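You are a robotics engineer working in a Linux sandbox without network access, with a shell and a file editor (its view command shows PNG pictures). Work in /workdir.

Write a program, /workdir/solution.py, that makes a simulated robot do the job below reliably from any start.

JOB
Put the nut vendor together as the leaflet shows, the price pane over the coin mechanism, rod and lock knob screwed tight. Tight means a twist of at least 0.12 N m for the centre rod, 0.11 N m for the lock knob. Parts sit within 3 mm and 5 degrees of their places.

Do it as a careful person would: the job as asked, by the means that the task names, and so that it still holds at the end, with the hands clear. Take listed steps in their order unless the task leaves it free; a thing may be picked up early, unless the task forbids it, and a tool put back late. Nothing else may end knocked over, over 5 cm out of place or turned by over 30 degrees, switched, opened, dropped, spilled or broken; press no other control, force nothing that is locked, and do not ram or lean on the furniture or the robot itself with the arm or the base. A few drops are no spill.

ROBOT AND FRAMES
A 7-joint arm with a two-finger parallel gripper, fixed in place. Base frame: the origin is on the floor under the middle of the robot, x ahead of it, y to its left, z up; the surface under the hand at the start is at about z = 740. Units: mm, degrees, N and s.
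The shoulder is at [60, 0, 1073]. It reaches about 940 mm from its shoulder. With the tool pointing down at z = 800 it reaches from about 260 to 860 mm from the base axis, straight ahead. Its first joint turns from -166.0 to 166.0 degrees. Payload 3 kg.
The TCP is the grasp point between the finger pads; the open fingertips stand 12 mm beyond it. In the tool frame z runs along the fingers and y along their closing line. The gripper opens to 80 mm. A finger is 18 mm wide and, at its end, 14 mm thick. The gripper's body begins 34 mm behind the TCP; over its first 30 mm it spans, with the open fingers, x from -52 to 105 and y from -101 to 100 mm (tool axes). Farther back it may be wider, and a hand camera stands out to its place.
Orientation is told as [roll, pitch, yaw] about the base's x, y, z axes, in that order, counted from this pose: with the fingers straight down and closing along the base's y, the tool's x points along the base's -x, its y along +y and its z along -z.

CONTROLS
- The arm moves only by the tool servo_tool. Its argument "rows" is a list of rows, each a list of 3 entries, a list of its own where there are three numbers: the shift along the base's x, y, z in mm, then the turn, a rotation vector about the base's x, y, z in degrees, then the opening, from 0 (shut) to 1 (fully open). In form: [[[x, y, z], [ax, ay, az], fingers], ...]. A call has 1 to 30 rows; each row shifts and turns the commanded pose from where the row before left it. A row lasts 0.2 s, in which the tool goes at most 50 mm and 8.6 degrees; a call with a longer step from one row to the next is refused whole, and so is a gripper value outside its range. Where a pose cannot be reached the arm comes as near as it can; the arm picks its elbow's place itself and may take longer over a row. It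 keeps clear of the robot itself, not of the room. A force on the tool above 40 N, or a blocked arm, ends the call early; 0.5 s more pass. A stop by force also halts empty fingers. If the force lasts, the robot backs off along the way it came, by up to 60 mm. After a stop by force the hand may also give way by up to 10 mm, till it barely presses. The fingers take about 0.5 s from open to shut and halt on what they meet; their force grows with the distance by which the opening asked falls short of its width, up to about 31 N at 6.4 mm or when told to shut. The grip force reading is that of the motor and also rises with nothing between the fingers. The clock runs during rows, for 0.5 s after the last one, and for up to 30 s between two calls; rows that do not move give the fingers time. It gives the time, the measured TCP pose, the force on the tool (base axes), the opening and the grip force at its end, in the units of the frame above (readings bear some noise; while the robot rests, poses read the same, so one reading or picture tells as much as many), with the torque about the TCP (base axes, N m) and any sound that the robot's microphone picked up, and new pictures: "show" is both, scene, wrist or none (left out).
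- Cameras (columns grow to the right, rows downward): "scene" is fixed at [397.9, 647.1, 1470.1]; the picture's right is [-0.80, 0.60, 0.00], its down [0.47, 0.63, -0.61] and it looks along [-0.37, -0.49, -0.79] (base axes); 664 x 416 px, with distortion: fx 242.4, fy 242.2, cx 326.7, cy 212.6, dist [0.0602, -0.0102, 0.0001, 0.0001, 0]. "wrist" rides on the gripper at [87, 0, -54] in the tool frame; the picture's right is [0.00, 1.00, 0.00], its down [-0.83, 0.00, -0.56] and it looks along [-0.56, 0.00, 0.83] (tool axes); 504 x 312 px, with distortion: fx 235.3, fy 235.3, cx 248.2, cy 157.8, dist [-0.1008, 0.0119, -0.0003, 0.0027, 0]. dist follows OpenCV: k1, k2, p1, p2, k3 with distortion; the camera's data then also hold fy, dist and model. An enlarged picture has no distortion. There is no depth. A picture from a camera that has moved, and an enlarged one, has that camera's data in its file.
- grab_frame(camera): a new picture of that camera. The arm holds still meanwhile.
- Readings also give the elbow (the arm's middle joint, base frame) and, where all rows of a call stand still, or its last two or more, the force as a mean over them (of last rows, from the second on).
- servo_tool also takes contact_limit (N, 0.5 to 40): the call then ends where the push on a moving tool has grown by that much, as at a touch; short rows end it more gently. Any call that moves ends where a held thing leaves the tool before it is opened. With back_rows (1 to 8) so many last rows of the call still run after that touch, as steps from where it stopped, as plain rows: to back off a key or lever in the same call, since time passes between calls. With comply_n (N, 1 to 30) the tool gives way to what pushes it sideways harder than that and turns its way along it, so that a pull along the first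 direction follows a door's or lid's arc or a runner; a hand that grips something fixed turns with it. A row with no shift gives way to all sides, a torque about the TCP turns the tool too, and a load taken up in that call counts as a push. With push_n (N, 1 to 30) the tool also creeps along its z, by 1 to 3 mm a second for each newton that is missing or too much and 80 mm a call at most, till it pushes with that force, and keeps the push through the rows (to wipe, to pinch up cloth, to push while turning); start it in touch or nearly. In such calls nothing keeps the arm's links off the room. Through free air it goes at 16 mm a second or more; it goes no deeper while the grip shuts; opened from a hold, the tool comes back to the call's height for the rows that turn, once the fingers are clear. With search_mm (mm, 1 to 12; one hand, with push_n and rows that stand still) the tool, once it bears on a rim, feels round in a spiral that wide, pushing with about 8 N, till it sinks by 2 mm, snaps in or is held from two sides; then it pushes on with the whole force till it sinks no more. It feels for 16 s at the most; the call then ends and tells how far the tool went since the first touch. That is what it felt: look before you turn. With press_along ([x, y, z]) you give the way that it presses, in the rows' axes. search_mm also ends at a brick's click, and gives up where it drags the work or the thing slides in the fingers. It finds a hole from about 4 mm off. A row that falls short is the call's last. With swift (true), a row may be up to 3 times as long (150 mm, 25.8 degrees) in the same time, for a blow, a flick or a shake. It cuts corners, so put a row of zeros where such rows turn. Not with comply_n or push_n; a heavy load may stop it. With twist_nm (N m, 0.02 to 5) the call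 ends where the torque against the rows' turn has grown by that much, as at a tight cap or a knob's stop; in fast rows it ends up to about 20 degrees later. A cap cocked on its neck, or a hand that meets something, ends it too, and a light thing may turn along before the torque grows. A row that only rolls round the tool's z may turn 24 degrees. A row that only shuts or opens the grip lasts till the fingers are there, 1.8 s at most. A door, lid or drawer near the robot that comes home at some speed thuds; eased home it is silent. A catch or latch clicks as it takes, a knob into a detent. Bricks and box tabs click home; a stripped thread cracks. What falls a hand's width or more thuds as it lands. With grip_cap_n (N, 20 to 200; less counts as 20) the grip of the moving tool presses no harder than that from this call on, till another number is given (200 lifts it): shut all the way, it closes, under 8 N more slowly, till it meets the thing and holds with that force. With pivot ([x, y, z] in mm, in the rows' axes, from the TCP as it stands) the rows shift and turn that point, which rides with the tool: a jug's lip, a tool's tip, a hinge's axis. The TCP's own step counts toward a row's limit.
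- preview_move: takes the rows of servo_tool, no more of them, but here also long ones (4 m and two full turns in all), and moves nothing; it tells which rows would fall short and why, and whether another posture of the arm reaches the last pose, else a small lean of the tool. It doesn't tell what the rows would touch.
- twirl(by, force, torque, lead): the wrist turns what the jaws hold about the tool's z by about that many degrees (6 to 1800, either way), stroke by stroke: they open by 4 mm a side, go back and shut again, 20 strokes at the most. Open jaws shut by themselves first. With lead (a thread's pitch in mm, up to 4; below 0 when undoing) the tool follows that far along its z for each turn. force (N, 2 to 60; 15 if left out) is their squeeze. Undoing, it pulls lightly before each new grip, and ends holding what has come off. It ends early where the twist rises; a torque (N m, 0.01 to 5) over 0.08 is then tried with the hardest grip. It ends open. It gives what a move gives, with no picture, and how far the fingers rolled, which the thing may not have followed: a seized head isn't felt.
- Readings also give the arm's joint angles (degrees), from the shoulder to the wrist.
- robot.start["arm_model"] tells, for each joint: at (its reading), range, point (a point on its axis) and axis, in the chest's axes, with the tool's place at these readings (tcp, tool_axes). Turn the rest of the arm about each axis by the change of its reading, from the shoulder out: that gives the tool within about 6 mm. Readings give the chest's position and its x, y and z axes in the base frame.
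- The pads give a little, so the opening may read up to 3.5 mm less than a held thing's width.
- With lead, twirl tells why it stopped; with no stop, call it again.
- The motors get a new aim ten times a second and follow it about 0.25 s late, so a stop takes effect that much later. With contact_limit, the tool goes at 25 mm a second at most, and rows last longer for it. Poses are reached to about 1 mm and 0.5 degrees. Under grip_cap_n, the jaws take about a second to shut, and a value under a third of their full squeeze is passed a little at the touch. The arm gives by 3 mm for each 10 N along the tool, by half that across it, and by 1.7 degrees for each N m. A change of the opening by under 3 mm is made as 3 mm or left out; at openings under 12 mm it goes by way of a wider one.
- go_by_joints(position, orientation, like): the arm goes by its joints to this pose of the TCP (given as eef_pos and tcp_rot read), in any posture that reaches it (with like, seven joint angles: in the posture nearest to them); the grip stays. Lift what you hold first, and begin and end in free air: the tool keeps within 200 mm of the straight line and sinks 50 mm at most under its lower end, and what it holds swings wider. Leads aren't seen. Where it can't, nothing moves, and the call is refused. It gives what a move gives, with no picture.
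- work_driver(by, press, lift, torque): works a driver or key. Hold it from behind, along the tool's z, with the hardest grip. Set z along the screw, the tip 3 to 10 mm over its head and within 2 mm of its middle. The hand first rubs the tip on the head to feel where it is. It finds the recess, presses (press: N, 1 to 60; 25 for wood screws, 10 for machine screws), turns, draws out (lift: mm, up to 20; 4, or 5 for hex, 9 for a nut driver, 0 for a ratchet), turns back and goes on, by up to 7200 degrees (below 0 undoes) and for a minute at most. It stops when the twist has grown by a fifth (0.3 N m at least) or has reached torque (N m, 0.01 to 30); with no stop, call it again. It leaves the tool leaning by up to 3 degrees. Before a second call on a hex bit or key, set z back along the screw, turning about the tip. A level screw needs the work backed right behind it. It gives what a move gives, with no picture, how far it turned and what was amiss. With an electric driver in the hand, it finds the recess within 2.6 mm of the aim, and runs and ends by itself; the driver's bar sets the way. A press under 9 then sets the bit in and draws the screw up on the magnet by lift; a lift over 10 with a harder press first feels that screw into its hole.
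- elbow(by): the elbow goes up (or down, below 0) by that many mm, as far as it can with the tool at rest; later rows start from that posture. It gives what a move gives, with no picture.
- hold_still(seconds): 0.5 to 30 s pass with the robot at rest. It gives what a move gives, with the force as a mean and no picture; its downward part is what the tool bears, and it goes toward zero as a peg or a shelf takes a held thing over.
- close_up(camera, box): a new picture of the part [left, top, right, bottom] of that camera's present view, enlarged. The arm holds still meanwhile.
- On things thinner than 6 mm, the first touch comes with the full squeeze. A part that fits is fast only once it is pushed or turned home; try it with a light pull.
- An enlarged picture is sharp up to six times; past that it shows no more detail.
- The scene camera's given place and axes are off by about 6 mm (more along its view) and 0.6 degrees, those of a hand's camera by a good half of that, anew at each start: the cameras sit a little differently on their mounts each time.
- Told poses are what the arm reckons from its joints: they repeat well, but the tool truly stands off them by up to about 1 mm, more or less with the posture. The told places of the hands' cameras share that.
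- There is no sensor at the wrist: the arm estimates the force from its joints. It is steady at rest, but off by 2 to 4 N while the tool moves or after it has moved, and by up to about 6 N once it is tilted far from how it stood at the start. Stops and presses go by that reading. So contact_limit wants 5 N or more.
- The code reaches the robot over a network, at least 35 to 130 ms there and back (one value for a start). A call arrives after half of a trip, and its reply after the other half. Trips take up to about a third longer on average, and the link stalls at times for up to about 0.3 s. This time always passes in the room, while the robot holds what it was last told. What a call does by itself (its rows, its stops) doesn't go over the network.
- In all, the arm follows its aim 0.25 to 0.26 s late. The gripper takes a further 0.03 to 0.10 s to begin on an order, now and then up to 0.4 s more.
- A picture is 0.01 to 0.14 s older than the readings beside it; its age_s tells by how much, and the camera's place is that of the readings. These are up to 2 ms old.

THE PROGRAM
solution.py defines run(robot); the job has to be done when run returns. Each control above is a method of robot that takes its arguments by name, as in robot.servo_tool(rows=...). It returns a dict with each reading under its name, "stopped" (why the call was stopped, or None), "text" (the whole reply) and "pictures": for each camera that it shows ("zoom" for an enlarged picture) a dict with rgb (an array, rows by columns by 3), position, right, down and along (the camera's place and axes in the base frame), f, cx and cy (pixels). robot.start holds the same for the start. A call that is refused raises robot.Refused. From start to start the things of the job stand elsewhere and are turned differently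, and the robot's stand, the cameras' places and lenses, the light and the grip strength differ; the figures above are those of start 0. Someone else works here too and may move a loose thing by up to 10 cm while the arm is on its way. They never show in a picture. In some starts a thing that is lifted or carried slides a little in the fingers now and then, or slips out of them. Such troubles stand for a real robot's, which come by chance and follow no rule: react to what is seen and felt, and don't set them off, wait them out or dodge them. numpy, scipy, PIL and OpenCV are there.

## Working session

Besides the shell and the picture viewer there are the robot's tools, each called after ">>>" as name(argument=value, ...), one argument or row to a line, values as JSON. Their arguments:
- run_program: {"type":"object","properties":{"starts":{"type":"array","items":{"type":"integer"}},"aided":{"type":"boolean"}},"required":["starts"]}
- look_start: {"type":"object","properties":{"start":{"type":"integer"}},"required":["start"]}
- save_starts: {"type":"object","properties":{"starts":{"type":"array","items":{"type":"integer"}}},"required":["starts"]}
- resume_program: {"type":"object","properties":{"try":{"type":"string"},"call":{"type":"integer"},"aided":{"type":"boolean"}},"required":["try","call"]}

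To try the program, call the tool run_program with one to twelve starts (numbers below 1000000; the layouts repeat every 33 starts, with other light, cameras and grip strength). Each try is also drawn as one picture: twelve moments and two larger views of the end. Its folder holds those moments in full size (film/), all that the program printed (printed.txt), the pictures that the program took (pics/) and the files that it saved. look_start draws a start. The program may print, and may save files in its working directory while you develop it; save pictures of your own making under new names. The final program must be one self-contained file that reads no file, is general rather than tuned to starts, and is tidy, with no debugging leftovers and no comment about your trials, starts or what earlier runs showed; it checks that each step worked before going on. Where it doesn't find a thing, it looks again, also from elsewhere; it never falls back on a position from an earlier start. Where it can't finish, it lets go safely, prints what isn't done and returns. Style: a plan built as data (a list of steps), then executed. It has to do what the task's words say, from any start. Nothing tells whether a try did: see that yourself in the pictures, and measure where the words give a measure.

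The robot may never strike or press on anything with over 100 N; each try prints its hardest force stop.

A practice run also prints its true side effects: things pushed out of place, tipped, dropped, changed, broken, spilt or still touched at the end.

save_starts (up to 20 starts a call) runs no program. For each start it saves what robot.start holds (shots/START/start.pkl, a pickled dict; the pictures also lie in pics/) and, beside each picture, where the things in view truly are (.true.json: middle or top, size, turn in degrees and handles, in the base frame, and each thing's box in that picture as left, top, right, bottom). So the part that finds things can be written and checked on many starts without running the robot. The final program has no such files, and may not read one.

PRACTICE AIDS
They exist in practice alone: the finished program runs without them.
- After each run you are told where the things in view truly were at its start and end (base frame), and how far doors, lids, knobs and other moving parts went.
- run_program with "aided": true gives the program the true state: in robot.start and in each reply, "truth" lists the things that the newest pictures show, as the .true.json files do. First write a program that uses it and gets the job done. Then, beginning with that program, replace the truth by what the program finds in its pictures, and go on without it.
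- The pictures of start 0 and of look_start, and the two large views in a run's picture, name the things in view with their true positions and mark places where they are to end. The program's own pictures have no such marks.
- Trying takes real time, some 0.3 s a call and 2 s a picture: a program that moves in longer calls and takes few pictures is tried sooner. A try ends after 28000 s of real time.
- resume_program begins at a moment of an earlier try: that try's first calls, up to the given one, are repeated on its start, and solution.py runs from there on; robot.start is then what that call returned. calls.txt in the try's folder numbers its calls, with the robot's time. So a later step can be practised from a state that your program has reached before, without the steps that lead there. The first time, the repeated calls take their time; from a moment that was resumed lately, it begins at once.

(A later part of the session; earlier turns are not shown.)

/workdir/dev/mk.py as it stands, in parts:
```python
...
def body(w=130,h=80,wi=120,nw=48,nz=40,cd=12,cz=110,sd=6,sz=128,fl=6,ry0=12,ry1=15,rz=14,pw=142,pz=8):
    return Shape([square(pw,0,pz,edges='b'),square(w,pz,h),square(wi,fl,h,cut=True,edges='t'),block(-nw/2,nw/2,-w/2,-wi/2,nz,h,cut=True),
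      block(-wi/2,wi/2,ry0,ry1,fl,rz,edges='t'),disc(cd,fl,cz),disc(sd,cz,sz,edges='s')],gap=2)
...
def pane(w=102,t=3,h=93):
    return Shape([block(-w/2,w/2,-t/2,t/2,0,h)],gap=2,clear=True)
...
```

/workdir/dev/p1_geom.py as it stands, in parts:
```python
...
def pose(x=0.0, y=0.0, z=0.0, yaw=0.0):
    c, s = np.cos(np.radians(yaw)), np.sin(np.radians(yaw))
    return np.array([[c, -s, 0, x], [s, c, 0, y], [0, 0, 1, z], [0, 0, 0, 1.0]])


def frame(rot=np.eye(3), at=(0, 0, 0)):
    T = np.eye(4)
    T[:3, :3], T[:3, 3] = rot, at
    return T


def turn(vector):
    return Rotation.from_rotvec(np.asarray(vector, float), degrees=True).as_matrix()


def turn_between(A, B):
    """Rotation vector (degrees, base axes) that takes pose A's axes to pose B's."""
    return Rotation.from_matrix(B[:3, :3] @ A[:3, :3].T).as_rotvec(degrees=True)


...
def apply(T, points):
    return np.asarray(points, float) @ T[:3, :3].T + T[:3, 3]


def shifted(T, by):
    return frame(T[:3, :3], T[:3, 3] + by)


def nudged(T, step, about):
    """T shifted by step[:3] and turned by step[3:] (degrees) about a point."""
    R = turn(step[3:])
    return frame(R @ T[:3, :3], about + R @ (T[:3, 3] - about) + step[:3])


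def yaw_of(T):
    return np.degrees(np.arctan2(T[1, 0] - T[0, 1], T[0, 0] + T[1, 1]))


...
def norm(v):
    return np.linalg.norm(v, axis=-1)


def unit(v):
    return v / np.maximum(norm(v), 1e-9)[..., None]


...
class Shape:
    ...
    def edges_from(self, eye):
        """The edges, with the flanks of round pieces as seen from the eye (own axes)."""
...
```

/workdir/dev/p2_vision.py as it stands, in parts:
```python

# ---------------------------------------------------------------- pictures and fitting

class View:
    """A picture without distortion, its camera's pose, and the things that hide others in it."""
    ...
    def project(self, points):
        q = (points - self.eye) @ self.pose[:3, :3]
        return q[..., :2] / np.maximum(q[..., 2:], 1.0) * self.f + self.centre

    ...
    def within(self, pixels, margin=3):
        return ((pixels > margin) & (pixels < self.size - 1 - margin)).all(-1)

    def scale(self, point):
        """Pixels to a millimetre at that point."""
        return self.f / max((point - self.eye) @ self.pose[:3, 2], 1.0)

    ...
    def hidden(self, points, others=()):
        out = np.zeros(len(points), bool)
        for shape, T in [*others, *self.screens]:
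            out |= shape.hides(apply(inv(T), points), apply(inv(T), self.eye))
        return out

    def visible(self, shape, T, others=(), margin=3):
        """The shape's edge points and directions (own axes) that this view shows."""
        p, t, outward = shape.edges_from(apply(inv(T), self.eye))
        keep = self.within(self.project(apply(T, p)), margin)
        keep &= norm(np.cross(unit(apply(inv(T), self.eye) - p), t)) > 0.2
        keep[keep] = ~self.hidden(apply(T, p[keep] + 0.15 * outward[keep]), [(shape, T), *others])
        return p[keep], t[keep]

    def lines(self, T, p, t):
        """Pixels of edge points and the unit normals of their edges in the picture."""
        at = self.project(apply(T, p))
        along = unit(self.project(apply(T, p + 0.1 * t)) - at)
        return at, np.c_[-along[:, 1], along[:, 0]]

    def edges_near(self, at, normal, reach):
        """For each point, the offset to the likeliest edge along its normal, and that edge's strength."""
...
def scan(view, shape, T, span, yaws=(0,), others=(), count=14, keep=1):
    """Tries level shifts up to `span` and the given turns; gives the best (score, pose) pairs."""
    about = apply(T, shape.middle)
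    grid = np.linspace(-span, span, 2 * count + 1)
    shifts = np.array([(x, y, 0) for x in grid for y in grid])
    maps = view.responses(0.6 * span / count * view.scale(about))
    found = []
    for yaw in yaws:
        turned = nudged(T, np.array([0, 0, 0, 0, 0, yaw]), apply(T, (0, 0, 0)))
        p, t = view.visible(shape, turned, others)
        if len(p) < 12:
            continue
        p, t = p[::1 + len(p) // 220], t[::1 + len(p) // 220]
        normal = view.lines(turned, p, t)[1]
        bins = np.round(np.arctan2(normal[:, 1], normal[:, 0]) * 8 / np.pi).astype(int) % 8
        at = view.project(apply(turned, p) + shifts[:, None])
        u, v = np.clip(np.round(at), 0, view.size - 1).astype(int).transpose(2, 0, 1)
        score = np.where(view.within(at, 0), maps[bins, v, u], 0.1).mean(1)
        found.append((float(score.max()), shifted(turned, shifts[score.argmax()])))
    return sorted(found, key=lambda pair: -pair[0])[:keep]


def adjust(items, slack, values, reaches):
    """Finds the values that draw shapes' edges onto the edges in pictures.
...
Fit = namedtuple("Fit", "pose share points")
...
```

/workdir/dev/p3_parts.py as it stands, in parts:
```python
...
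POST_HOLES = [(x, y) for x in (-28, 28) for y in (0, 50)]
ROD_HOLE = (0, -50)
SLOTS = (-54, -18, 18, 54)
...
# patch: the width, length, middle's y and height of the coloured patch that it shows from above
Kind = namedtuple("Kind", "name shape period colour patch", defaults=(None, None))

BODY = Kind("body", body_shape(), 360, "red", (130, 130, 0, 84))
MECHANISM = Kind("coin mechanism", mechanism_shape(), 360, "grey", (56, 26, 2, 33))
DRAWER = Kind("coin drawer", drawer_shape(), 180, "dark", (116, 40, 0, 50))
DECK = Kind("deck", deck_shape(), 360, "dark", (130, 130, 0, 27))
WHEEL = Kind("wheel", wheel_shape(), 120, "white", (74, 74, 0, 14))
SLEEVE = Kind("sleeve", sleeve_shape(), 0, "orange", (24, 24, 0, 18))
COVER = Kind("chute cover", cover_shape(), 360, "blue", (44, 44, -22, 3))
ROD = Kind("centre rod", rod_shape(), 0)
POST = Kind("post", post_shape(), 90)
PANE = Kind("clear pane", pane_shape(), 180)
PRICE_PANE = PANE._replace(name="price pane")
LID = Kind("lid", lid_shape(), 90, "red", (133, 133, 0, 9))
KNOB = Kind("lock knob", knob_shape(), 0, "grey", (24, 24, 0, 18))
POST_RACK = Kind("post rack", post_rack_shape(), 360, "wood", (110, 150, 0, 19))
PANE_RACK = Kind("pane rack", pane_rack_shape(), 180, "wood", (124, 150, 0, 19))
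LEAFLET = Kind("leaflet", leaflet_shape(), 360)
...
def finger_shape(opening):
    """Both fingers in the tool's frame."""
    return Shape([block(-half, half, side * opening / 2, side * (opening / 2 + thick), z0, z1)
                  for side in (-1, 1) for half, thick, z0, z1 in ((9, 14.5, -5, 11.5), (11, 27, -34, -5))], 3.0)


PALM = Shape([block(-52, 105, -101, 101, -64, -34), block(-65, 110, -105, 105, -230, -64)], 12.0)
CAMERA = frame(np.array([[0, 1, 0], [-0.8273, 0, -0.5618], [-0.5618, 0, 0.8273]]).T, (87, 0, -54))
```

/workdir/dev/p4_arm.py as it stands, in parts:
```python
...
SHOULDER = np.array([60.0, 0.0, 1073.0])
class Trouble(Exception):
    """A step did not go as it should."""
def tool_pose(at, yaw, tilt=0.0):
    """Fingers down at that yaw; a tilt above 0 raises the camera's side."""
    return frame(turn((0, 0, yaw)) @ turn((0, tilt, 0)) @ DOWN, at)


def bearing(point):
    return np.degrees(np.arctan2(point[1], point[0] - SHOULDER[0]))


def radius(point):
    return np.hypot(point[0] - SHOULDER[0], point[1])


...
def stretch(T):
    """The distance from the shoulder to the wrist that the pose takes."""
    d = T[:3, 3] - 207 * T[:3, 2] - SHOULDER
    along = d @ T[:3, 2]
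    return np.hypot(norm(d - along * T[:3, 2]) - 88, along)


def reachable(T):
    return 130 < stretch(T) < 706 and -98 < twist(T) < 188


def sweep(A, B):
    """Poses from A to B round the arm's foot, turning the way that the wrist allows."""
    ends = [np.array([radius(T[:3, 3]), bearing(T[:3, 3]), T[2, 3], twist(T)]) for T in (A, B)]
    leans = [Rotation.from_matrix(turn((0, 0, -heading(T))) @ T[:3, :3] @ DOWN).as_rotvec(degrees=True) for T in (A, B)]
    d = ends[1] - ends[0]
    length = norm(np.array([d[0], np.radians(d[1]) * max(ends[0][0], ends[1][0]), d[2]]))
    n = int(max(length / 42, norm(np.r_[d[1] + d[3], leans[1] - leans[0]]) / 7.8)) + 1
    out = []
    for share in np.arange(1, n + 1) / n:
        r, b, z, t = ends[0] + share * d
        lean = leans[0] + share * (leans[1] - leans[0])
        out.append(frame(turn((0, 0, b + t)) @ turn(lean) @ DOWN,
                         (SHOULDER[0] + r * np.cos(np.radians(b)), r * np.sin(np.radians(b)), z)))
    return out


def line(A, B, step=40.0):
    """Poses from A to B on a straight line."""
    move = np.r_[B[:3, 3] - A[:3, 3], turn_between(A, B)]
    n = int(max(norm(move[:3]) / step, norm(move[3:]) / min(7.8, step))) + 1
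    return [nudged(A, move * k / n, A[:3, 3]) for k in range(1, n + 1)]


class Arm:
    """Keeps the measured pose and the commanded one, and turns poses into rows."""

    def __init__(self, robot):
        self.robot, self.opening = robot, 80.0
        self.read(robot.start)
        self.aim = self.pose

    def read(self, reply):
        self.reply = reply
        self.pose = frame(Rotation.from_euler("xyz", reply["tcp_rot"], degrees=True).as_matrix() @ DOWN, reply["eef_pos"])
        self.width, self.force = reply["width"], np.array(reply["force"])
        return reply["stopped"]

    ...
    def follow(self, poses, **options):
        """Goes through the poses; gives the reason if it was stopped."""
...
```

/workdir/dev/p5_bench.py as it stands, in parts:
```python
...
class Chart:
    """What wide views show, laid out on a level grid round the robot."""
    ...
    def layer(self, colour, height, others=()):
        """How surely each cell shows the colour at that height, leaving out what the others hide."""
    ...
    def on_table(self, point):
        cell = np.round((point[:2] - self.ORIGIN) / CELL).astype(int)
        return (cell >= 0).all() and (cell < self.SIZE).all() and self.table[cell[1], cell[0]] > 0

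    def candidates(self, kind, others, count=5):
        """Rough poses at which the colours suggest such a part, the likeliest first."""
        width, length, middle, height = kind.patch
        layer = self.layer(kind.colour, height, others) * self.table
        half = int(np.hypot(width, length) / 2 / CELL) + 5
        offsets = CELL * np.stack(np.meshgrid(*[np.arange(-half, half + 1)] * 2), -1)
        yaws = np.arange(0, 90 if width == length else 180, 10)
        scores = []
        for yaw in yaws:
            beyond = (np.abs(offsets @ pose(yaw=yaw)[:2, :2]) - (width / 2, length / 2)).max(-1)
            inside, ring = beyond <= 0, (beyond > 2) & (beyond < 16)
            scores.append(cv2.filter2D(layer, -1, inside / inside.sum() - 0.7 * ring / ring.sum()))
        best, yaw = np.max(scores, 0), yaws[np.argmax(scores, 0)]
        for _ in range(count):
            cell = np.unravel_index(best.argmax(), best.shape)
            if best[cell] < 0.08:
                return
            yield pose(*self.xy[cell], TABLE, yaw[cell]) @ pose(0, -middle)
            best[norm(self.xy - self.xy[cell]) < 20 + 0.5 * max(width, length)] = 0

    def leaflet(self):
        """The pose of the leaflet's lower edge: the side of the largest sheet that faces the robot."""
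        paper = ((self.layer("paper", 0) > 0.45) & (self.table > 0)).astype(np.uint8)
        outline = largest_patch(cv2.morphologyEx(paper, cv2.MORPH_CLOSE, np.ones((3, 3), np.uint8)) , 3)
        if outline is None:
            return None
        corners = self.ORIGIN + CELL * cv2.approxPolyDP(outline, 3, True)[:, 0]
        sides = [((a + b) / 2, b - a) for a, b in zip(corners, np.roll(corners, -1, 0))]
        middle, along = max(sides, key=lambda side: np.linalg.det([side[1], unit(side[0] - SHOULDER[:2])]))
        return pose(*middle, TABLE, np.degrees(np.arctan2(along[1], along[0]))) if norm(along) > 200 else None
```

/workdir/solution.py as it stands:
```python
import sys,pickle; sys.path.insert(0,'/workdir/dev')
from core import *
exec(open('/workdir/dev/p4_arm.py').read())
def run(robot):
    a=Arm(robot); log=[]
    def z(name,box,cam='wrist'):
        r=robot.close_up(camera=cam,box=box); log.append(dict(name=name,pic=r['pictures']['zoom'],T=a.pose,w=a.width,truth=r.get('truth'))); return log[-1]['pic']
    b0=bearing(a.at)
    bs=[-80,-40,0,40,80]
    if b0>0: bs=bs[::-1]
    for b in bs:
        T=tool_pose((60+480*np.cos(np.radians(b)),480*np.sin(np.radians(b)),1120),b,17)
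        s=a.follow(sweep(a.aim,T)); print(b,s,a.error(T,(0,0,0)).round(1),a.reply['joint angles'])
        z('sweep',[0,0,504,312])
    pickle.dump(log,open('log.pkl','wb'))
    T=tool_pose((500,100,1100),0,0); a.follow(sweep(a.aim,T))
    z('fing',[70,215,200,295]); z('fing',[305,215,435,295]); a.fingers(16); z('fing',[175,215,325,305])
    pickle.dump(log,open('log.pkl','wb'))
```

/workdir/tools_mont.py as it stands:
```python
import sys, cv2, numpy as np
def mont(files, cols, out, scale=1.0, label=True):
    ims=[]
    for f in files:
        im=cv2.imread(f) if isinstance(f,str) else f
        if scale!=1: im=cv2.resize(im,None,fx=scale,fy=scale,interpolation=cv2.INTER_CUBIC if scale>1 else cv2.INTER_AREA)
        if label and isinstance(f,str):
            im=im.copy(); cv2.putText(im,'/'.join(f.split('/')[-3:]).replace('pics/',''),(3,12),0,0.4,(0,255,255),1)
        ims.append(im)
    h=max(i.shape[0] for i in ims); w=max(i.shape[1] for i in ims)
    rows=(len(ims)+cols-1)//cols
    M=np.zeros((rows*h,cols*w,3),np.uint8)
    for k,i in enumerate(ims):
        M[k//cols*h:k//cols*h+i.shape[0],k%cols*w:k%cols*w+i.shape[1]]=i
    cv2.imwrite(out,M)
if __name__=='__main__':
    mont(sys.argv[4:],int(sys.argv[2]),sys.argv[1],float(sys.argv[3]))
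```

View /workdir/tmp/m.png

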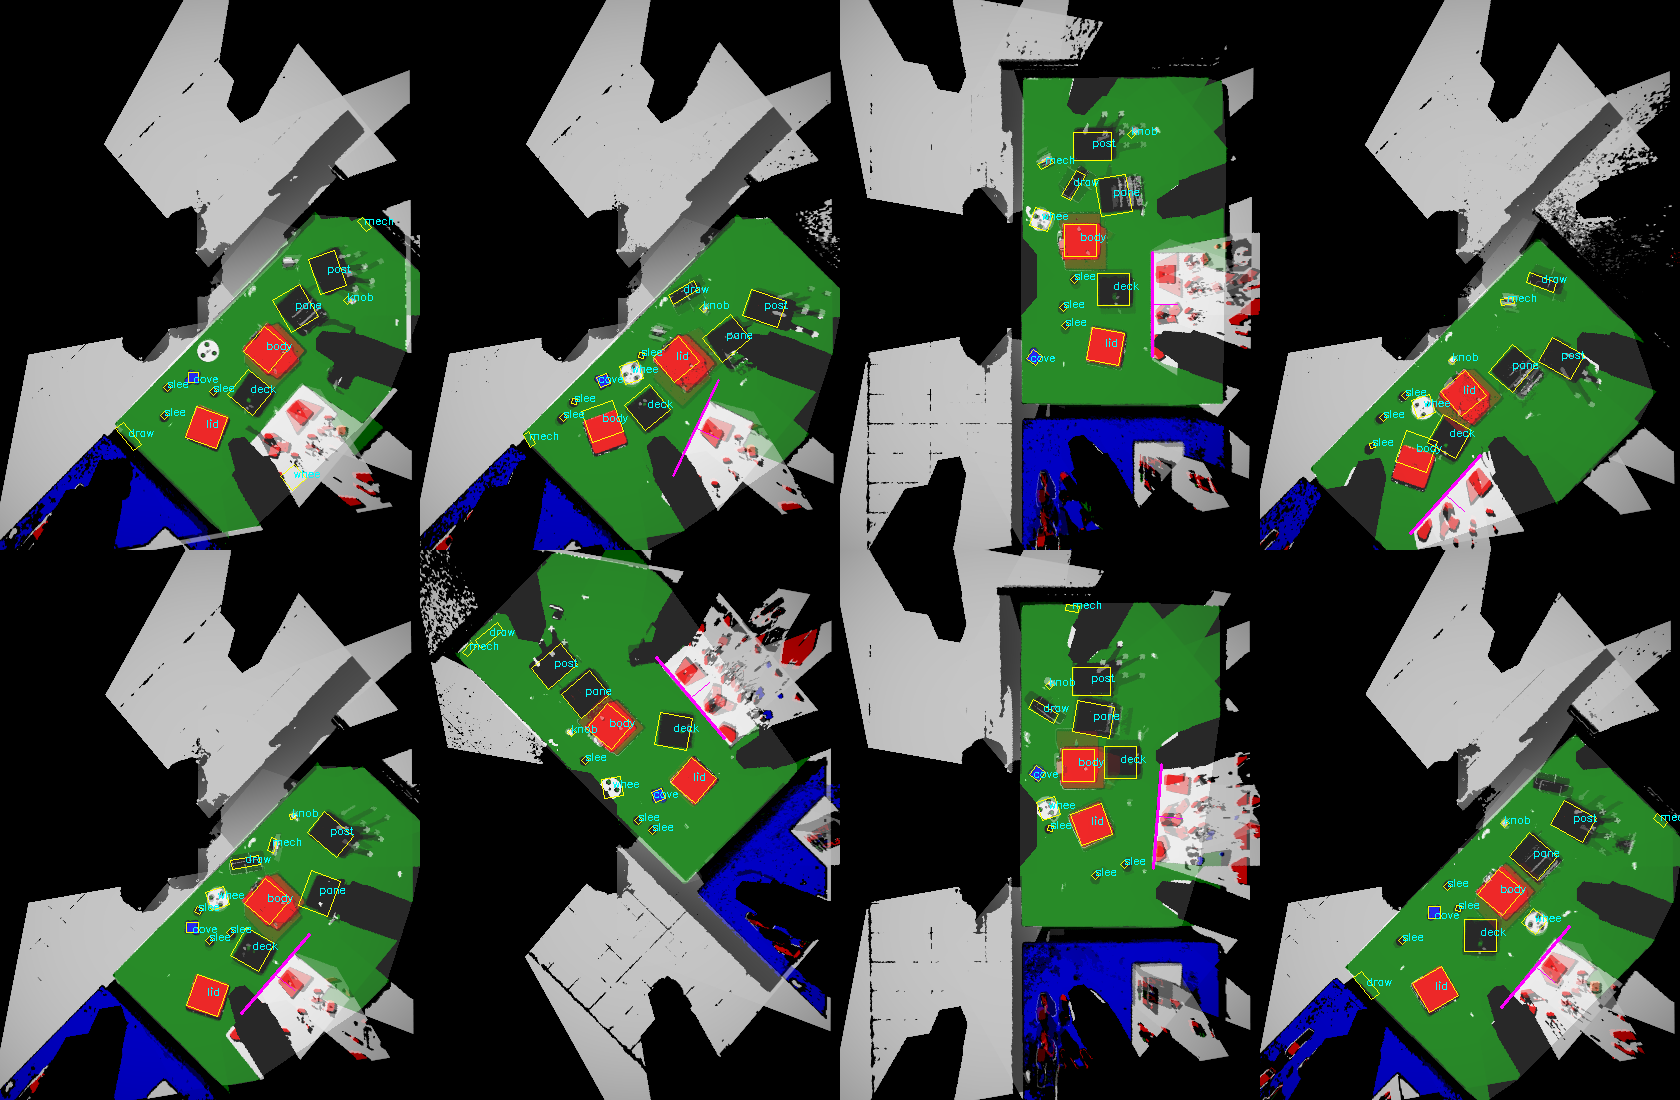

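```bash
cd /workdir; python3 - <<'E'
p='/workdir/dev/p2_vision.py'; s=open(p).read()
s=s.replace('''    def visible(self, shape, T, others=(), margin=3):
        """The shape's edge points and directions (own axes) that this view shows."""
        p, t, outward = shape.edges_from(apply(inv(T), self.eye))
        keep = self.within(self.project(apply(T, p)), margin)
''','''    def visible(self, shape, T, others=(), most=1500):
        """The shape's edge points and directions (own axes) that this view shows."""
        p, t, outward = (a[::1 + len(a) // most] for a in shape.edges_from(apply(inv(T), self.eye)))
        keep = self.within(self.project(apply(T, p)))
''')
s=s.replace('''        p, t = view.visible(shape, turned, others)
        if len(p) < 12:
            continue
        p, t = p[::1 + len(p) // 220], t[::1 + len(p) // 220]
''','''        p, t = view.visible(shape, turned, others, 500)
        if len(p) < 12:
            continue
''')
s=s.replace("turned = nudged(T, np.array([0, 0, 0, 0, 0, yaw]), apply(T, (0, 0, 0)))","turned = nudged(T, np.array([0, 0, 0, 0, 0, yaw]), about)")
s+='''

ON_TABLE = (6, 6, 0.3, 0.1, 0.1, 6)


def match(view, kind, rough, span, others=(), any_yaw=False):
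    """The best fit of a standing part within `span` of a rough pose."""
    shape = kind.shape
    step = np.clip(400 / norm((shape.high - shape.low)[:2]), 2.5, 8)
    yaws = np.arange(0, kind.period, step) if any_yaw else step * np.arange(-2, 3)
    fits = [Fit(rough, 0.0, 0)]
    for _, coarse in scan(view, shape, rough, span, yaws if kind.period else [0], others, 10, 3):
        for _, fine in scan(view, shape, coarse, 1 + span / 8, [-step / 3, 0, step / 3] if kind.period else [0], others, 5):
            fits.append(fit([view], shape, fine, ON_TABLE, others, reaches=(4, 3, 2, 1.5, 1.5)))
    best = max(fits, key=lambda found: found.share)
    if any_yaw and kind.period == 360 and best.points:
        pivot = apply(best.pose, (0, kind.patch[2], 0))
        for yaw in (90, 180, 270):
            turned = nudged(best.pose, np.array([0, 0, 0, 0, 0, yaw]), pivot)
            fits.append(fit([view], shape, turned, ON_TABLE, others, reaches=(4, 3, 2, 1.5, 1.5)))
    return max(fits, key=lambda found: found.share)
'''
open(p,'w').write(s)
p='/workdir/dev/p5_bench.py'; s=open(p).read()
s=s.replace("layer = self.layer(kind.colour, height, others) * self.table","layer = self.layer(kind.colour, height, others) * cv2.erode(self.table, np.ones((7, 7), np.uint8))")
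s=s.replace("np.ones((3, 3), np.uint8)) , 3)","np.ones((3, 3), np.uint8)), 3)")
s+='''

class Thing:
    """A part, where it is believed to be, and what it stands in."""

    def __init__(self, kind, T, carrier=None):
        self.kind, self.shape, self.pose, self.carrier = kind, kind.shape, T, carrier

    @property
    def middle(self):
        return apply(self.pose, self.shape.middle)

    @property
    def corners(self):
        return apply(self.pose, self.shape.corners)


def ring_pose(r, angle, z, tilt):
    return tool_pose((SHOULDER[0] + r * np.cos(np.radians(angle)), r * np.sin(np.radians(angle)), z), angle, tilt)


class Bench:
    """The arm, its camera and all that is known of the things on the table."""

    def __init__(self, robot):
        self.robot, self.arm = robot, Arm(robot)
        self.lens = robot.start["pictures"]["wrist"]
        self.camera = inv(self.arm.pose) @ View(self.lens).told
        self.mount = np.eye(4)
        self.things, self.chart = [], None
        self.held, self.in_hand = None, None

    def all(self, kind):
        return [thing for thing in self.things if thing.kind is kind]

    def others(self, *left_out):
        """Shapes and poses of the things, but for the given ones and what stands in them."""
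        if self.held:
            self.held.pose = self.arm.pose @ self.in_hand
        return [(thing.shape, thing.pose) for thing in self.things if thing not in left_out]

    def relocate(self, thing, T):
        """Notes a thing's new pose; what stands in it goes along."""
        for rider in self.things:
            if rider.carrier is thing:
                self.relocate(rider, T @ inv(thing.pose) @ rider.pose)
        thing.pose = T

    # ------------------------------------------------------------ moving

    def headroom(self, T):
        """How far the tool must rise from T to pass well over everything."""
        fingers = apply(T, finger_shape(round(self.arm.opening)).corners)
        pieces = [fingers, *[apply(T, prism.corners) for prism in PALM.prisms]]
        if self.held:
            pieces.append(apply(T @ self.in_hand, self.held.shape.corners))
        rise = TABLE + 25 - min(piece[:, 2].min() for piece in pieces)
        for shape, place in self.others(self.held):
            low, high = np.array([(p.low, p.high) for p in shape.prisms if not p.cut]).transpose(1, 0, 2)
            for piece in pieces:
                q = apply(inv(place), piece)
                under = ((q.min(0) - 15 < high) & (q.max(0) + 15 > low))[:, :2].all(1)
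                if under.any():
                    rise = max(rise, high[under, 2].max() + 18 - q[:, 2].min())
        return rise

    def travel(self, goal):
        """Goes up, over everything on the way, and down to the goal."""
        start = self.arm.aim
        level = max(start[2, 3], goal[2, 3])
        ends = [shifted(T, (level - T[2, 3]) * UP) for T in (start, goal)]
        rise = max(0, *[self.headroom(T) for T in sweep(*ends)])
        ends = [within_reach(shifted(T, rise * UP)) for T in ends]
        poses = []
        for leg in (line(start, ends[0]), [within_reach(T) for T in sweep(*ends)], line(ends[1], goal)):
            poses += eased((poses or [start])[-1], leg)
        stopped = self.arm.follow(poses)
        if stopped or norm(self.arm.at - goal[:3, 3]) > 8:
            raise Trouble(f"the arm did not get to its goal: {stopped}")

    def aimed(self, point, distance, turned, tilt):
        """The tool's pose whose camera looks at the point from that distance."""
        T = tool_pose((0, 0, 0), bearing(point) + turned, tilt)
        return shifted(T, point - apply(T @ self.camera, (0, 0, distance)))

    def overlook(self, point, turned=0):
        """Goes high over the point, to see it from as straight above as the arm allows."""
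        poses = [self.aimed(point, (TABLE + 420 - point[2]) / np.cos(np.radians(34 - tilt)), turned, tilt)
                 for tilt in (30, 22, 14, 6, -2, -10)]
        self.travel(next((T for T in poses if stretch(T) < 660), within_reach(poses[-1])))

    # ------------------------------------------------------------ looking

    def pixels(self, points):
        """Where the points lie in the hand camera's plain picture."""
        q = apply(inv(self.arm.pose @ self.camera @ self.mount), points)
        q = q[:, :2] / np.maximum(q[:, 2:], 20)
        square_radius = np.minimum((q ** 2).sum(1, keepdims=True), 2)
        k1, k2 = self.lens["dist"][:2]
        return q * (1 + k1 * square_radius + k2 * square_radius ** 2) * self.lens["f"] + (self.lens["cx"], self.lens["cy"])

    def picture(self, points=None, margin=8.0):
        """A view from the hand, enlarged so that it just holds the points with a margin (mm)."""
        size = np.array(self.lens["rgb"].shape[1::-1], float)
        middle, half = size / 2, size / 2
        if points is not None:
            around = margin * np.array([(1, 0, 0), (-1, 0, 0), (0, 1, 0), (0, -1, 0)])
            at = np.clip(self.pixels((points[:, None] + around).reshape(-1, 3)), 0, size)
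            half = size / 2 * np.clip((np.ptp(at, axis=0) / size).max(), 1 / 6, 1)
            middle = np.clip((at.min(0) + at.max(0)) / 2, half, size - half)
        box = np.clip(np.r_[middle - half, middle + half], 0, np.r_[size, size]).round(1).tolist()
        shot = self.robot.close_up(camera="wrist", box=box)["pictures"]["zoom"]
        return View(shot, self.mount, [(finger_shape(round(self.arm.width)), self.arm.pose)])

    def in_good_view(self, points):
        eye = self.arm.pose @ self.camera
        q = apply(inv(eye), points)
        steep = unit(eye[:3, 3] - points)[:, 2].min() > 0.8
        return steep and q[:, 2].min() > 150 and (np.abs(q[:, :2] / q[:, 2:] + (0, 0.12)) < (0.75, 0.38)).all()

    def inspect(self, kind, rough, others, turned=0):
        """Takes a close look at a place where such a part may stand."""
        corners = apply(rough, kind.shape.corners)
        if turned or not self.in_good_view(corners):
            self.overlook(corners.mean(0), turned)
        return match(self.picture(corners, 30), kind, rough, 24, others, any_yaw=True)

    def find(self, kind, chart, others, turned=0):
        """The pose of such a part among what the chart suggests, or None."""
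        for rough in chart.candidates(kind, others):
            found = self.inspect(kind, rough, others, turned)
            if found.share >= kind.enough and found.points > 30:
                return found.pose
        return None

    def draw_chart(self, offset=0):
        """Looks over the whole table, from an inner ring of places and then from an outer one."""
        views = []
        way = 1 if bearing(self.arm.at) < 0 else -1
        for angle in way * np.arange(-80, 81, 40) + offset:
            self.travel(ring_pose(400, angle, 1170, 20))
            views.append(self.picture())
        self.chart = Chart(views)
        for angle in way * np.arange(104, -105, -26) + offset:
            if self.chart.on_table(ring_pose(720, angle, 0, 0)[:3, 3]):
                self.travel(ring_pose(650, angle, 1130, 14))
                views.append(self.picture())
        self.chart = Chart(views)

    def calibrate(self, body):
        """Finds how the camera really sits on the hand, from views of the body from four sides."""
        views = []
        for turned, tilt in ((180, 24), (95, 8), (10, 24), (-75, 8)):
            T = self.aimed(body.middle, 300, turned, tilt)
            if reachable(T):
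                self.travel(shifted(T, max(0, self.headroom(T)) * UP))
                views.append(self.picture(body.corners))
        seen = [match(view, BODY, body.pose, 12).pose for view in views]

        def mount(values):
            return frame(turn(values[3:6]), values[:3])

        def place(k, values):
            T = shifted(nudged(body.pose, values[6:12], body.middle), values[12 + 3 * k:15 + 3 * k])
            return views[k].pose @ inv(views[k].told @ mount(values)) @ T

        slack = np.r_[3, 3, 3, 0.3, 0.3, 0.3, ON_TABLE, [0.25] * 3 * len(views)]
        values = np.r_[np.zeros(12), np.ravel([T[:3, 3] - body.pose[:3, 3] for T in seen])]
        items = [(view, body.shape, functools.partial(place, k), ()) for k, view in enumerate(views)]
        values, good, counts = adjust(items, slack, values, (6, 5, 4, 3, 2, 1.5, 1.5))
        if len(views) < 2 or good.sum() < 0.4 * counts.sum():
            raise Trouble("the camera could not be calibrated on the body")
        self.mount, body.pose = mount(values), nudged(body.pose, values[6:12], body.middle)
        for view, _ in self.chart.views:
            view.pose = view.told @ self.mount

    def yellowness(self, pane, views):
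        """The share of yellow where a pane at that pose would bear the price label."""
        label = apply(pane, [(x, 0, z) for x in range(-36, 37, 6) for z in range(50, 79, 4)])
        total, weight = 0.0, 0.02
        for view, classes in views:
            at = view.project(label)
            u, v = np.round(at[view.within(at) & ~view.hidden(label)]).astype(int).T
            facing = abs(unit(view.eye - label[0]) @ pane[:3, 1]) * view.scale(label[0]) / len(label)
            total, weight = total + facing * classes["yellow"][v, u].sum(), weight + facing * len(u)
        return total / weight

    def add(self, kind, T):
        """Notes a thing, and with a rack the parts that stand in it."""
        thing = Thing(kind, T)
        self.things.append(thing)
        if kind is POST_RACK:
            self.things += [Thing(POST, T @ pose(x, y, 5), thing) for x, y in POST_HOLES]
            self.things.append(Thing(ROD, T @ pose(*ROD_HOLE, 5), thing))
        if kind is PANE_RACK:
            places = sorted((T @ pose(0, y, 5) for y in SLOTS), key=lambda at: -self.yellowness(at, self.chart.views))
            self.things += [Thing(PANE if k else PRICE_PANE, at, thing) for k, at in enumerate(places)]
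        return thing

    def take_stock(self):
        """Finds all parts; what is missed is looked for again from other places."""
        missing = [BODY, LID, DECK, POST_RACK, PANE_RACK, DRAWER, WHEEL, COVER, SLEEVE, SLEEVE, SLEEVE, MECHANISM, KNOB]
        for offset, turned in ((0, 0), (13, 50), (-9, -50)):
            self.draw_chart(offset)
            leaflet = None if self.all(LEAFLET) else self.chart.leaflet()
            if leaflet is not None:
                self.add(LEAFLET, leaflet)
            for kind in list(missing):
                T = self.find(kind, self.chart, self.others(), turned)
                if T is not None:
                    missing.remove(kind)
                    thing = self.add(kind, T)
                    if kind is BODY:
                        self.calibrate(thing)
            if not missing:
                return
        raise Trouble("not found: " + ", ".join(kind.name for kind in missing))
'''
open(p,'w').write(s)
p='/workdir/dev/p4_arm.py'; s=open(p).read()
s=s.replace('''def sweep(A, B):''','''def within_reach(T):
    """T, drawn in toward the arm's foot as far as it has to be."""
    inward = -unit((T[:3, 3] - SHOULDER) * (1, 1, 0))
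    while stretch(T) > 706 and radius(T[:3, 3]) > 300:
        T = shifted(T, 2 * inward)
    return T


def sweep(A, B):''')
s=s.replace('''class Arm:''','''def eased(start, poses):
    """The poses with a slow first and last row and a rest at the end; none if they go nowhere."""
    if norm(poses[-1][:3, 3] - start[:3, 3]) + norm(turn_between(start, poses[-1])) < 0.01:
        return []
    first, last = (np.r_[B[:3, 3] - A[:3, 3], turn_between(A, B)] for A, B in ((start, poses[0]), ([start, *poses][-2], poses[-1])))
    return [nudged(start, 0.3 * first, start[:3, 3]), *poses[:-1], nudged(poses[-1], -0.3 * last, poses[-1][:3, 3]), poses[-1]]


class Arm:''').replace("slow first and last row and a rest at the end;","slow first and last row;")
open(p,'w').write(s)
p='/workdir/dev/p3_parts.py'; s=open(p).read()
s=s.replace('"name shape period colour patch", defaults=(None, None))','"name shape period colour patch enough", defaults=(None, None, 0.5))')
s=s[:s.index('CAMERA = ')]
open(p,'w').write(s)
E
cat > dev/tail.py <<'E'


# ================================================================ DEV ONLY
import pickle as _pickle, sys as _sys, os as _os, time as _time
_LOG=[]; _T0=_time.time()
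def _draw(view,items,others=(),text=None,scale=1):
    im=cv2.resize(np.ascontiguousarray(view.rgb[:,:,::-1]),None,fx=scale,fy=scale,interpolation=cv2.INTER_CUBIC)
    for shape,T in items:
        p,t=view.visible(shape,T,others)
        if not len(p): continue
        at,n=view.lines(T,p,t); off,st=view.edges_near(at,n,1.5)
        for a,o,s in zip(at,off,st):
            q=((a+0.5)*scale-0.5)*16
            cv2.circle(im,(int(q[0]),int(q[1])),10,(0,255,0) if abs(o)<0.9 and s>0.2 else (255,0,255),-1,cv2.LINE_AA,4)
    if text: cv2.putText(im,text,(3,14),0,0.5,(0,255,255),1)
    return im
def _names(): return {id(v.shape):k for k,v in globals().items() if isinstance(v,Kind) and k!='PRICE_PANE'}|{id(v):'='+k for k,v in globals().items() if isinstance(v,Shape)}
def _items(items):
    n=_names(); return [(n[id(s)],T.copy()) for s,T in items if id(s) in n]
class _Robot:
    def __init__(s,r): s._r=r; s.start=r.start; s.Refused=r.Refused; s.n=0; s.npic=0; s.clock=0
    def __getattr__(s,name):
        f=getattr(s._r,name)
        def g(**k):
            s.n+=1; r=f(**k); s.clock=r.get('clock',s.clock)
            if r.get('stopped') and VERBOSE: print(f'   #{s.n} stop:',r['stopped'][:150])
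            if name=='close_up': s.npic+=1; s.last=r['pictures']['zoom']
            return r
        return g
VERBOSE=True
_B=None
_pic=Bench.picture
def _picture(self,*a,**k):
    v=_pic(self,*a,**k); v.n=self.robot.n
    with open('log.pkl','ab') as f: _pickle.dump(dict(n=v.n,pic=self.robot.last,T=self.arm.pose,w=self.arm.width,mount=self.mount,by=_sys._getframe(1).f_code.co_name),f)
    return v
Bench.picture=_picture
def _note(tag,views,shape,prior,others,r,**more):
    name=_names().get(id(shape),'?'); v=views[0]; d=r.pose[:3,3]-prior[:3,3]
    txt=f"{v.n} {tag} {name} {r.share:.2f}/{r.points}"
    if VERBOSE: print('   ',txt,'at',r.pose[:3,3].round(1),round(yaw_of(r.pose),1),'d',d.round(2),turn_between(prior,r.pose).round(1))
    _os.makedirs('dbg',exist_ok=True); cv2.imwrite(f'dbg/{v.n:04d}_{tag}_{name.strip("=")}.jpg',_draw(v,[(shape,r.pose)],others,txt),[1,92])
    with open('fits.pkl','ab') as f: _pickle.dump(dict(n=[v.n for v in views],tag=tag,name=name,prior=prior,others=_items(others),pose=r.pose,share=r.share,points=r.points,**more),f)
_match,_fit=match,fit; _depth=[0]
def match(view,kind,rough,span,others=(),**k):
    _depth[0]+=1
    try: r=_match(view,kind,rough,span,others,**k)
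    finally: _depth[0]-=1
    _note(_sys._getframe(1).f_code.co_name,[view],kind.shape,rough,others,r,span=span,k=k); return r
def fit(views,shape,prior,slack,others=(),**k):
    r=_fit(views,shape,prior,slack,others,**k)
    if not _depth[0]: _note(_sys._getframe(1).f_code.co_name,views,shape,prior,others,r,slack=slack,k=k)
    return r
np.set_printoptions(suppress=True,linewidth=200)
E
cat > dev/t_stock.py <<'E'
def run(robot):
    b=Bench(_Robot(robot))
    try: b.take_stock()
    except Trouble as e: print('TROUBLE',e)
    print('mount',b.mount[:3,3].round(2),turn_between(np.eye(4),b.mount).round(2),'calls',b.robot.n,'pics',b.robot.npic,'clock',b.robot.clock,'real',round(_time.time()-_T0))
    _pickle.dump(dict(things=_items(b.others()),mount=b.mount),open('stock.pkl','wb'))
E
cat > build.sh <<'E'
#!/bin/bash
# build.sh [test file]: dev build; build.sh final: clean build
cd /workdir/dev
if [ "$1" = final ]; then cat p[0-9]_*.py > ../solution.py; else cat p[0-9]_*.py tail.py $@ > ../solution.py; fi
python3 -m py_compile ../solution.py
E
chmod +x build.sh; ./build.sh t_stock.py
```

```text
(no output)
```

>>> run_program(
  starts=[2,7],
  aided=true,
)

```text
start 2: the program ran to its end; ended at 101 s after 49 calls; force stops 0; side effects: none; picture: runs/011_start2/film.png
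truly, at the start (base frame, mm): coin drawer middle [844.0, 381.0, 775.0], turned -62.0 degrees; coin mechanism middle [641.0, -45.0, 762.0], turned -2.0 degrees; hopper deck middle [501.0, 476.0, 761.0], turned -144.0 degrees; portion wheel middle [326.0, 302.0, 752.0], turned 50.0 degrees; portion sleeve middle [348.0, 465.0, 750.0], turned -132.0 degrees; portion sleeve middle [163.0, 446.0, 750.0], turned -113.0 degrees; portion sleeve middle [150.0, 560.0, 750.0], turned -8.0 degrees; chute cover middle [264.0, 409.0, 750.0], turned 56.0 degrees; corner post middle [791.0, 0.0, 800.0], turned -26.0 degrees; corner post middle [841.0, -24.0, 800.0], turned -26.0 degrees; corner post middle [812.0, 45.0, 800.0], turned -26.0 degrees; corner post middle [863.0, 21.0, 800.0], turned -26.0 degrees; clear pane middle [734.0, 184.0, 791.0], turned -43.0 degrees; clear pane middle [710.0, 157.0, 791.0], turned -43.0 degrees; clear pane middle [685.0, 131.0, 791.0], turned -43.0 degrees; price pane middle [660.0, 105.0, 791.0], turned -43.0 degrees
truly, at the end (base frame, mm): coin drawer middle [844.0, 381.0, 775.0], turned -62.0 degrees; coin mechanism middle [641.0, -45.0, 762.0], turned -2.0 degrees; hopper deck middle [501.0, 476.0, 761.0], turned -144.0 degrees; portion wheel middle [326.0, 302.0, 752.0], turned 50.0 degrees; portion sleeve middle [348.0, 465.0, 750.0], turned -132.0 degrees; portion sleeve middle [163.0, 446.0, 750.0], turned -113.0 degrees; portion sleeve middle [150.0, 560.0, 750.0], turned -8.0 degrees; chute cover middle [264.0, 409.0, 750.0], turned 56.0 degrees; corner post middle [791.0, 0.0, 800.0], turned -26.0 degrees; corner post middle [841.0, -24.0, 800.0], turned -26.0 degrees; corner post middle [812.0, 45.0, 800.0], turned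 -26.0 degrees; corner post middle [863.0, 21.0, 800.0], turned -26.0 degrees; clear pane middle [734.0, 184.0, 791.0], turned -43.0 degrees; clear pane middle [710.0, 157.0, 791.0], turned -43.0 degrees; clear pane middle [685.0, 131.0, 791.0], turned -43.0 degrees; price pane middle [660.0, 105.0, 791.0], turned -43.0 degrees
    20 inspect BODY 0.53/721 at [569.4 294.  739.8] -43.9 d [-2.63 -2.04 -0.17] [ -0.    0.  -83.9]
    22 calibrate BODY 0.44/760 at [563.5 298.7 739.6] -46.4 d [-5.89  4.71 -0.2 ] [ 0.  -0.1 -2.5]
    24 calibrate BODY 0.49/848 at [567.8 302.4 739.6] -45.1 d [-1.61  8.41 -0.19] [ 0.   0.  -1.3]
    26 calibrate BODY 0.45/699 at [569.5 294.4 739.5] -43.7 d [ 0.13  0.46 -0.29] [-0.   0.   0.2]
    28 calibrate BODY 0.46/882 at [566.2 292.5 739.6] -45.4 d [-3.19 -1.46 -0.22] [ 0.   0.  -1.5]
    30 inspect LID 0.86/502 at [321.3 609.7 739.2] 22.2 d [ 1.26  1.72 -0.81] [-0.1  0.   2.2]
    32 inspect DECK 0.87/697 at [501.4 475.5 739.5] -144.4 d [ 1.36  3.5  -0.49] [  0.    0.  175.6]
    34 inspect POST_RACK 0.76/600 at [816.4 -12.4 739.7] -25.6 d [ 4.36 -0.4  -0.31] [  -0.    -0.  -175.6]
    36 inspect PANE_RACK 0.98/797 at [695.6 142.4 739.7] -43.0 d [ 3.59  2.36 -0.32] [  0.   0. 177.]
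    38 inspect DRAWER 0.86/397 at [844.3 380.8 739.6] -61.9 d [ 4.3   0.83 -0.38] [  0.2  -0.  178.1]
    40 inspect WHEEL 0.94/389 at [325.4 301.7 738.7] 50.0 d [ 1.45  1.65 -1.3 ] [-0.  0. 30.]
    41 inspect COVER 0.93/418 at [247.5 420.3 739.7] 55.9 d [-12.68  -9.34  -0.34] [-0.1  0.  45.9]
    43 inspect SLEEVE 0.94/187 at [348.1 464.3 739.8] 40.0 d [ 0.06  0.31 -0.2 ] [ 0. -0.  0.]
    44 inspect SLEEVE 0.96/245 at [150.4 559.8 739.7] 39.9 d [-1.57 -0.18 -0.26] [ 0.   0.  -0.1]
    45 inspect SLEEVE 0.92/237 at [163.3 446.  739.8] 49.1 d [-0.71  1.98 -0.19] [-0.   0.  -0.9]
    47 inspect MECHANISM 0.78/395 at [640.8 -44.4 740.1] -2.6 d [-3.93 -2.25  0.05] [  -0.     0.1 -162.6]
    49 inspect KNOB 0.98/99 at [891.8 104.6 739.7] 40.1 d [-0.18  0.58 -0.29] [-0.   0.1  0.1]
mount [ 3.47 -1.19 -6.68] [ 0.09  0.1  -0.05] calls 49 pics 26 clock 100.6 real 90

start 7: the program ran to its end; ended at 100 s after 47 calls; force stops 0; side effects: none; picture: runs/011_start7/film.png
truly, at the start (base frame, mm): coin drawer middle [395.0, -514.0, 775.0], turned 33.0 degrees; coin mechanism middle [422.0, -696.0, 762.0], turned 180.0 degrees; hopper deck middle [570.0, -49.0, 761.0], turned -111.0 degrees; portion wheel middle [342.0, -77.0, 752.0], turned 114.0 degrees; portion sleeve middle [552.0, 246.0, 750.0], turned -35.0 degrees; portion sleeve middle [384.0, 171.0, 750.0], turned 157.0 degrees; portion sleeve middle [382.0, 58.0, 750.0], turned -112.0 degrees; chute cover middle [305.0, -264.0, 750.0], turned -163.0 degrees; corner post middle [588.0, -604.0, 800.0], turned -83.0 degrees; corner post middle [595.0, -659.0, 800.0], turned -83.0 degrees; corner post middle [638.0, -598.0, 800.0], turned -83.0 degrees; corner post middle [645.0, -653.0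, 800.0], turned -83.0 degrees; clear pane middle [640.0, -449.0, 791.0], turned -78.0 degrees; clear pane middle [605.0, -456.0, 791.0], turned -78.0 degrees; clear pane middle [570.0, -463.0, 791.0], turned -78.0 degrees; price pane middle [534.0, -470.0, 791.0], turned -78.0 degrees
truly, at the end (base frame, mm): coin drawer middle [395.0, -514.0, 775.0], turned 33.0 degrees; coin mechanism middle [422.0, -696.0, 762.0], turned 180.0 degrees; hopper deck middle [570.0, -49.0, 761.0], turned -111.0 degrees; portion wheel middle [342.0, -77.0, 752.0], turned 114.0 degrees; portion sleeve middle [552.0, 246.0, 750.0], turned -35.0 degrees; portion sleeve middle [384.0, 171.0, 750.0], turned 157.0 degrees; portion sleeve middle [382.0, 58.0, 750.0], turned -112.0 degrees; chute cover middle [305.0, -264.0, 750.0], turned -163.0 degrees; corner post middle [588.0, -604.0, 800.0], turned -83.0 degrees; corner post middle [595.0, -659.0, 800.0], turned -83.0 degrees; corner post middle [638.0, -598.0, 800.0], turned -83.0 degrees; corner post middle [645.0, -653.0, 800.0], turned -83.0 degrees; clear pane middle [640.0, -449.0, 791.0], turned -78.0 degrees; clear pane middle [605.0, -456.0, 791.0], turned -78.0 degrees; clear pane middle [570.0, -463.0, 791.0], turned -78.0 degrees; price pane middle [534.0, -470.0, 791.0], turned -78.0 degrees
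    20 inspect BODY 0.57/640 at [ 457.4 -239.6  740.1] -89.9 d [-2.62  0.39  0.07] [  0.   -0.  -89.9]
    22 calibrate BODY 0.51/735 at [ 462.  -238.4  740.3] -88.8 d [4.62 1.19 0.28] [0.  0.1 1.1]
    24 calibrate BODY 0.78/861 at [ 460.9 -241.9  741.9] -89.6 d [ 3.51 -2.27  1.85] [ 0.1 -0.1  0.3]
    26 calibrate BODY 0.48/695 at [ 458.4 -239.5  740.7] -89.9 d [1.06 0.1  0.66] [ 0.1 -0.  -0. ]
    28 calibrate BODY 0.45/889 at [ 459.8 -237.1  740.3] -90.5 d [2.38 2.54 0.26] [ 0.1  0.  -0.6]
    30 inspect LID 1.00/348 at [519.3 125.4 738.9] 90.2 d [-0.71  1.41 -1.06] [ 0.   0.  90.2]
    31 inspect DECK 0.88/777 at [569.5 -48.4 739.7] -110.4 d [ 1.54 -0.39 -0.34] [  0.1  -0.1 179.6]
    33 inspect POST_RACK 0.85/600 at [ 591.7 -631.2  739.9] -83.1 d [-0.32 -3.17 -0.08] [  0.    0.1 176.9]
    34 inspect PANE_RACK 0.85/889 at [ 585.2 -459.4  740. ] 101.7 d [ 1.21 -3.41 -0.03] [-0.   0.   1.7]
    36 inspect DRAWER 0.74/363 at [ 394.9 -513.7  739.5] 32.9 d [-1.1  -1.7  -0.47] [0.  0.1 2.9]
    38 inspect WHEEL 0.95/389 at [341.1 -76.5 739. ] 114.3 d [ 1.13 -0.5  -0.98] [ 0.   0.  94.3]
    39 inspect COVER 0.94/421 at [ 309.9 -282.4  739.9] -163.3 d [ 24.95 -33.39  -0.1 ] [  0.   -0.  136.7]
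    41 inspect SLEEVE 0.99/186 at [551.  246.1 739.8] 40.0 d [-1.    2.14 -0.19] [ 0. -0.  0.]
    43 inspect SLEEVE 1.00/186 at [383.5 170.7 740.1] 40.0 d [-0.53 -1.26  0.05] [ 0. -0. -0.]
    44 inspect SLEEVE 0.97/225 at [381.7  57.5 739.9] 40.0 d [ 1.7   1.52 -0.08] [0. 0. 0.]
    46 inspect MECHANISM 0.74/472 at [ 421.9 -696.8  740. ] 180.0 d [-7.88 -9.76 -0.01] [ 0. -0. 60.]
    47 inspect KNOB 1.00/99 at [ 321.4 -616.1  740. ] 40.0 d [ 1.41 -0.11 -0.04] [-0.  0.  0.]
mount [-0.41  1.83  5.07] [0.13 0.35 0.12] calls 47 pics 26 clock 98.1 real 93
```

```bash
cd /workdir
python3 tools_mont.py tmp/m.png 4 0.9 runs/011_start2/dbg/*.jpg
```

```text
(no output)
```

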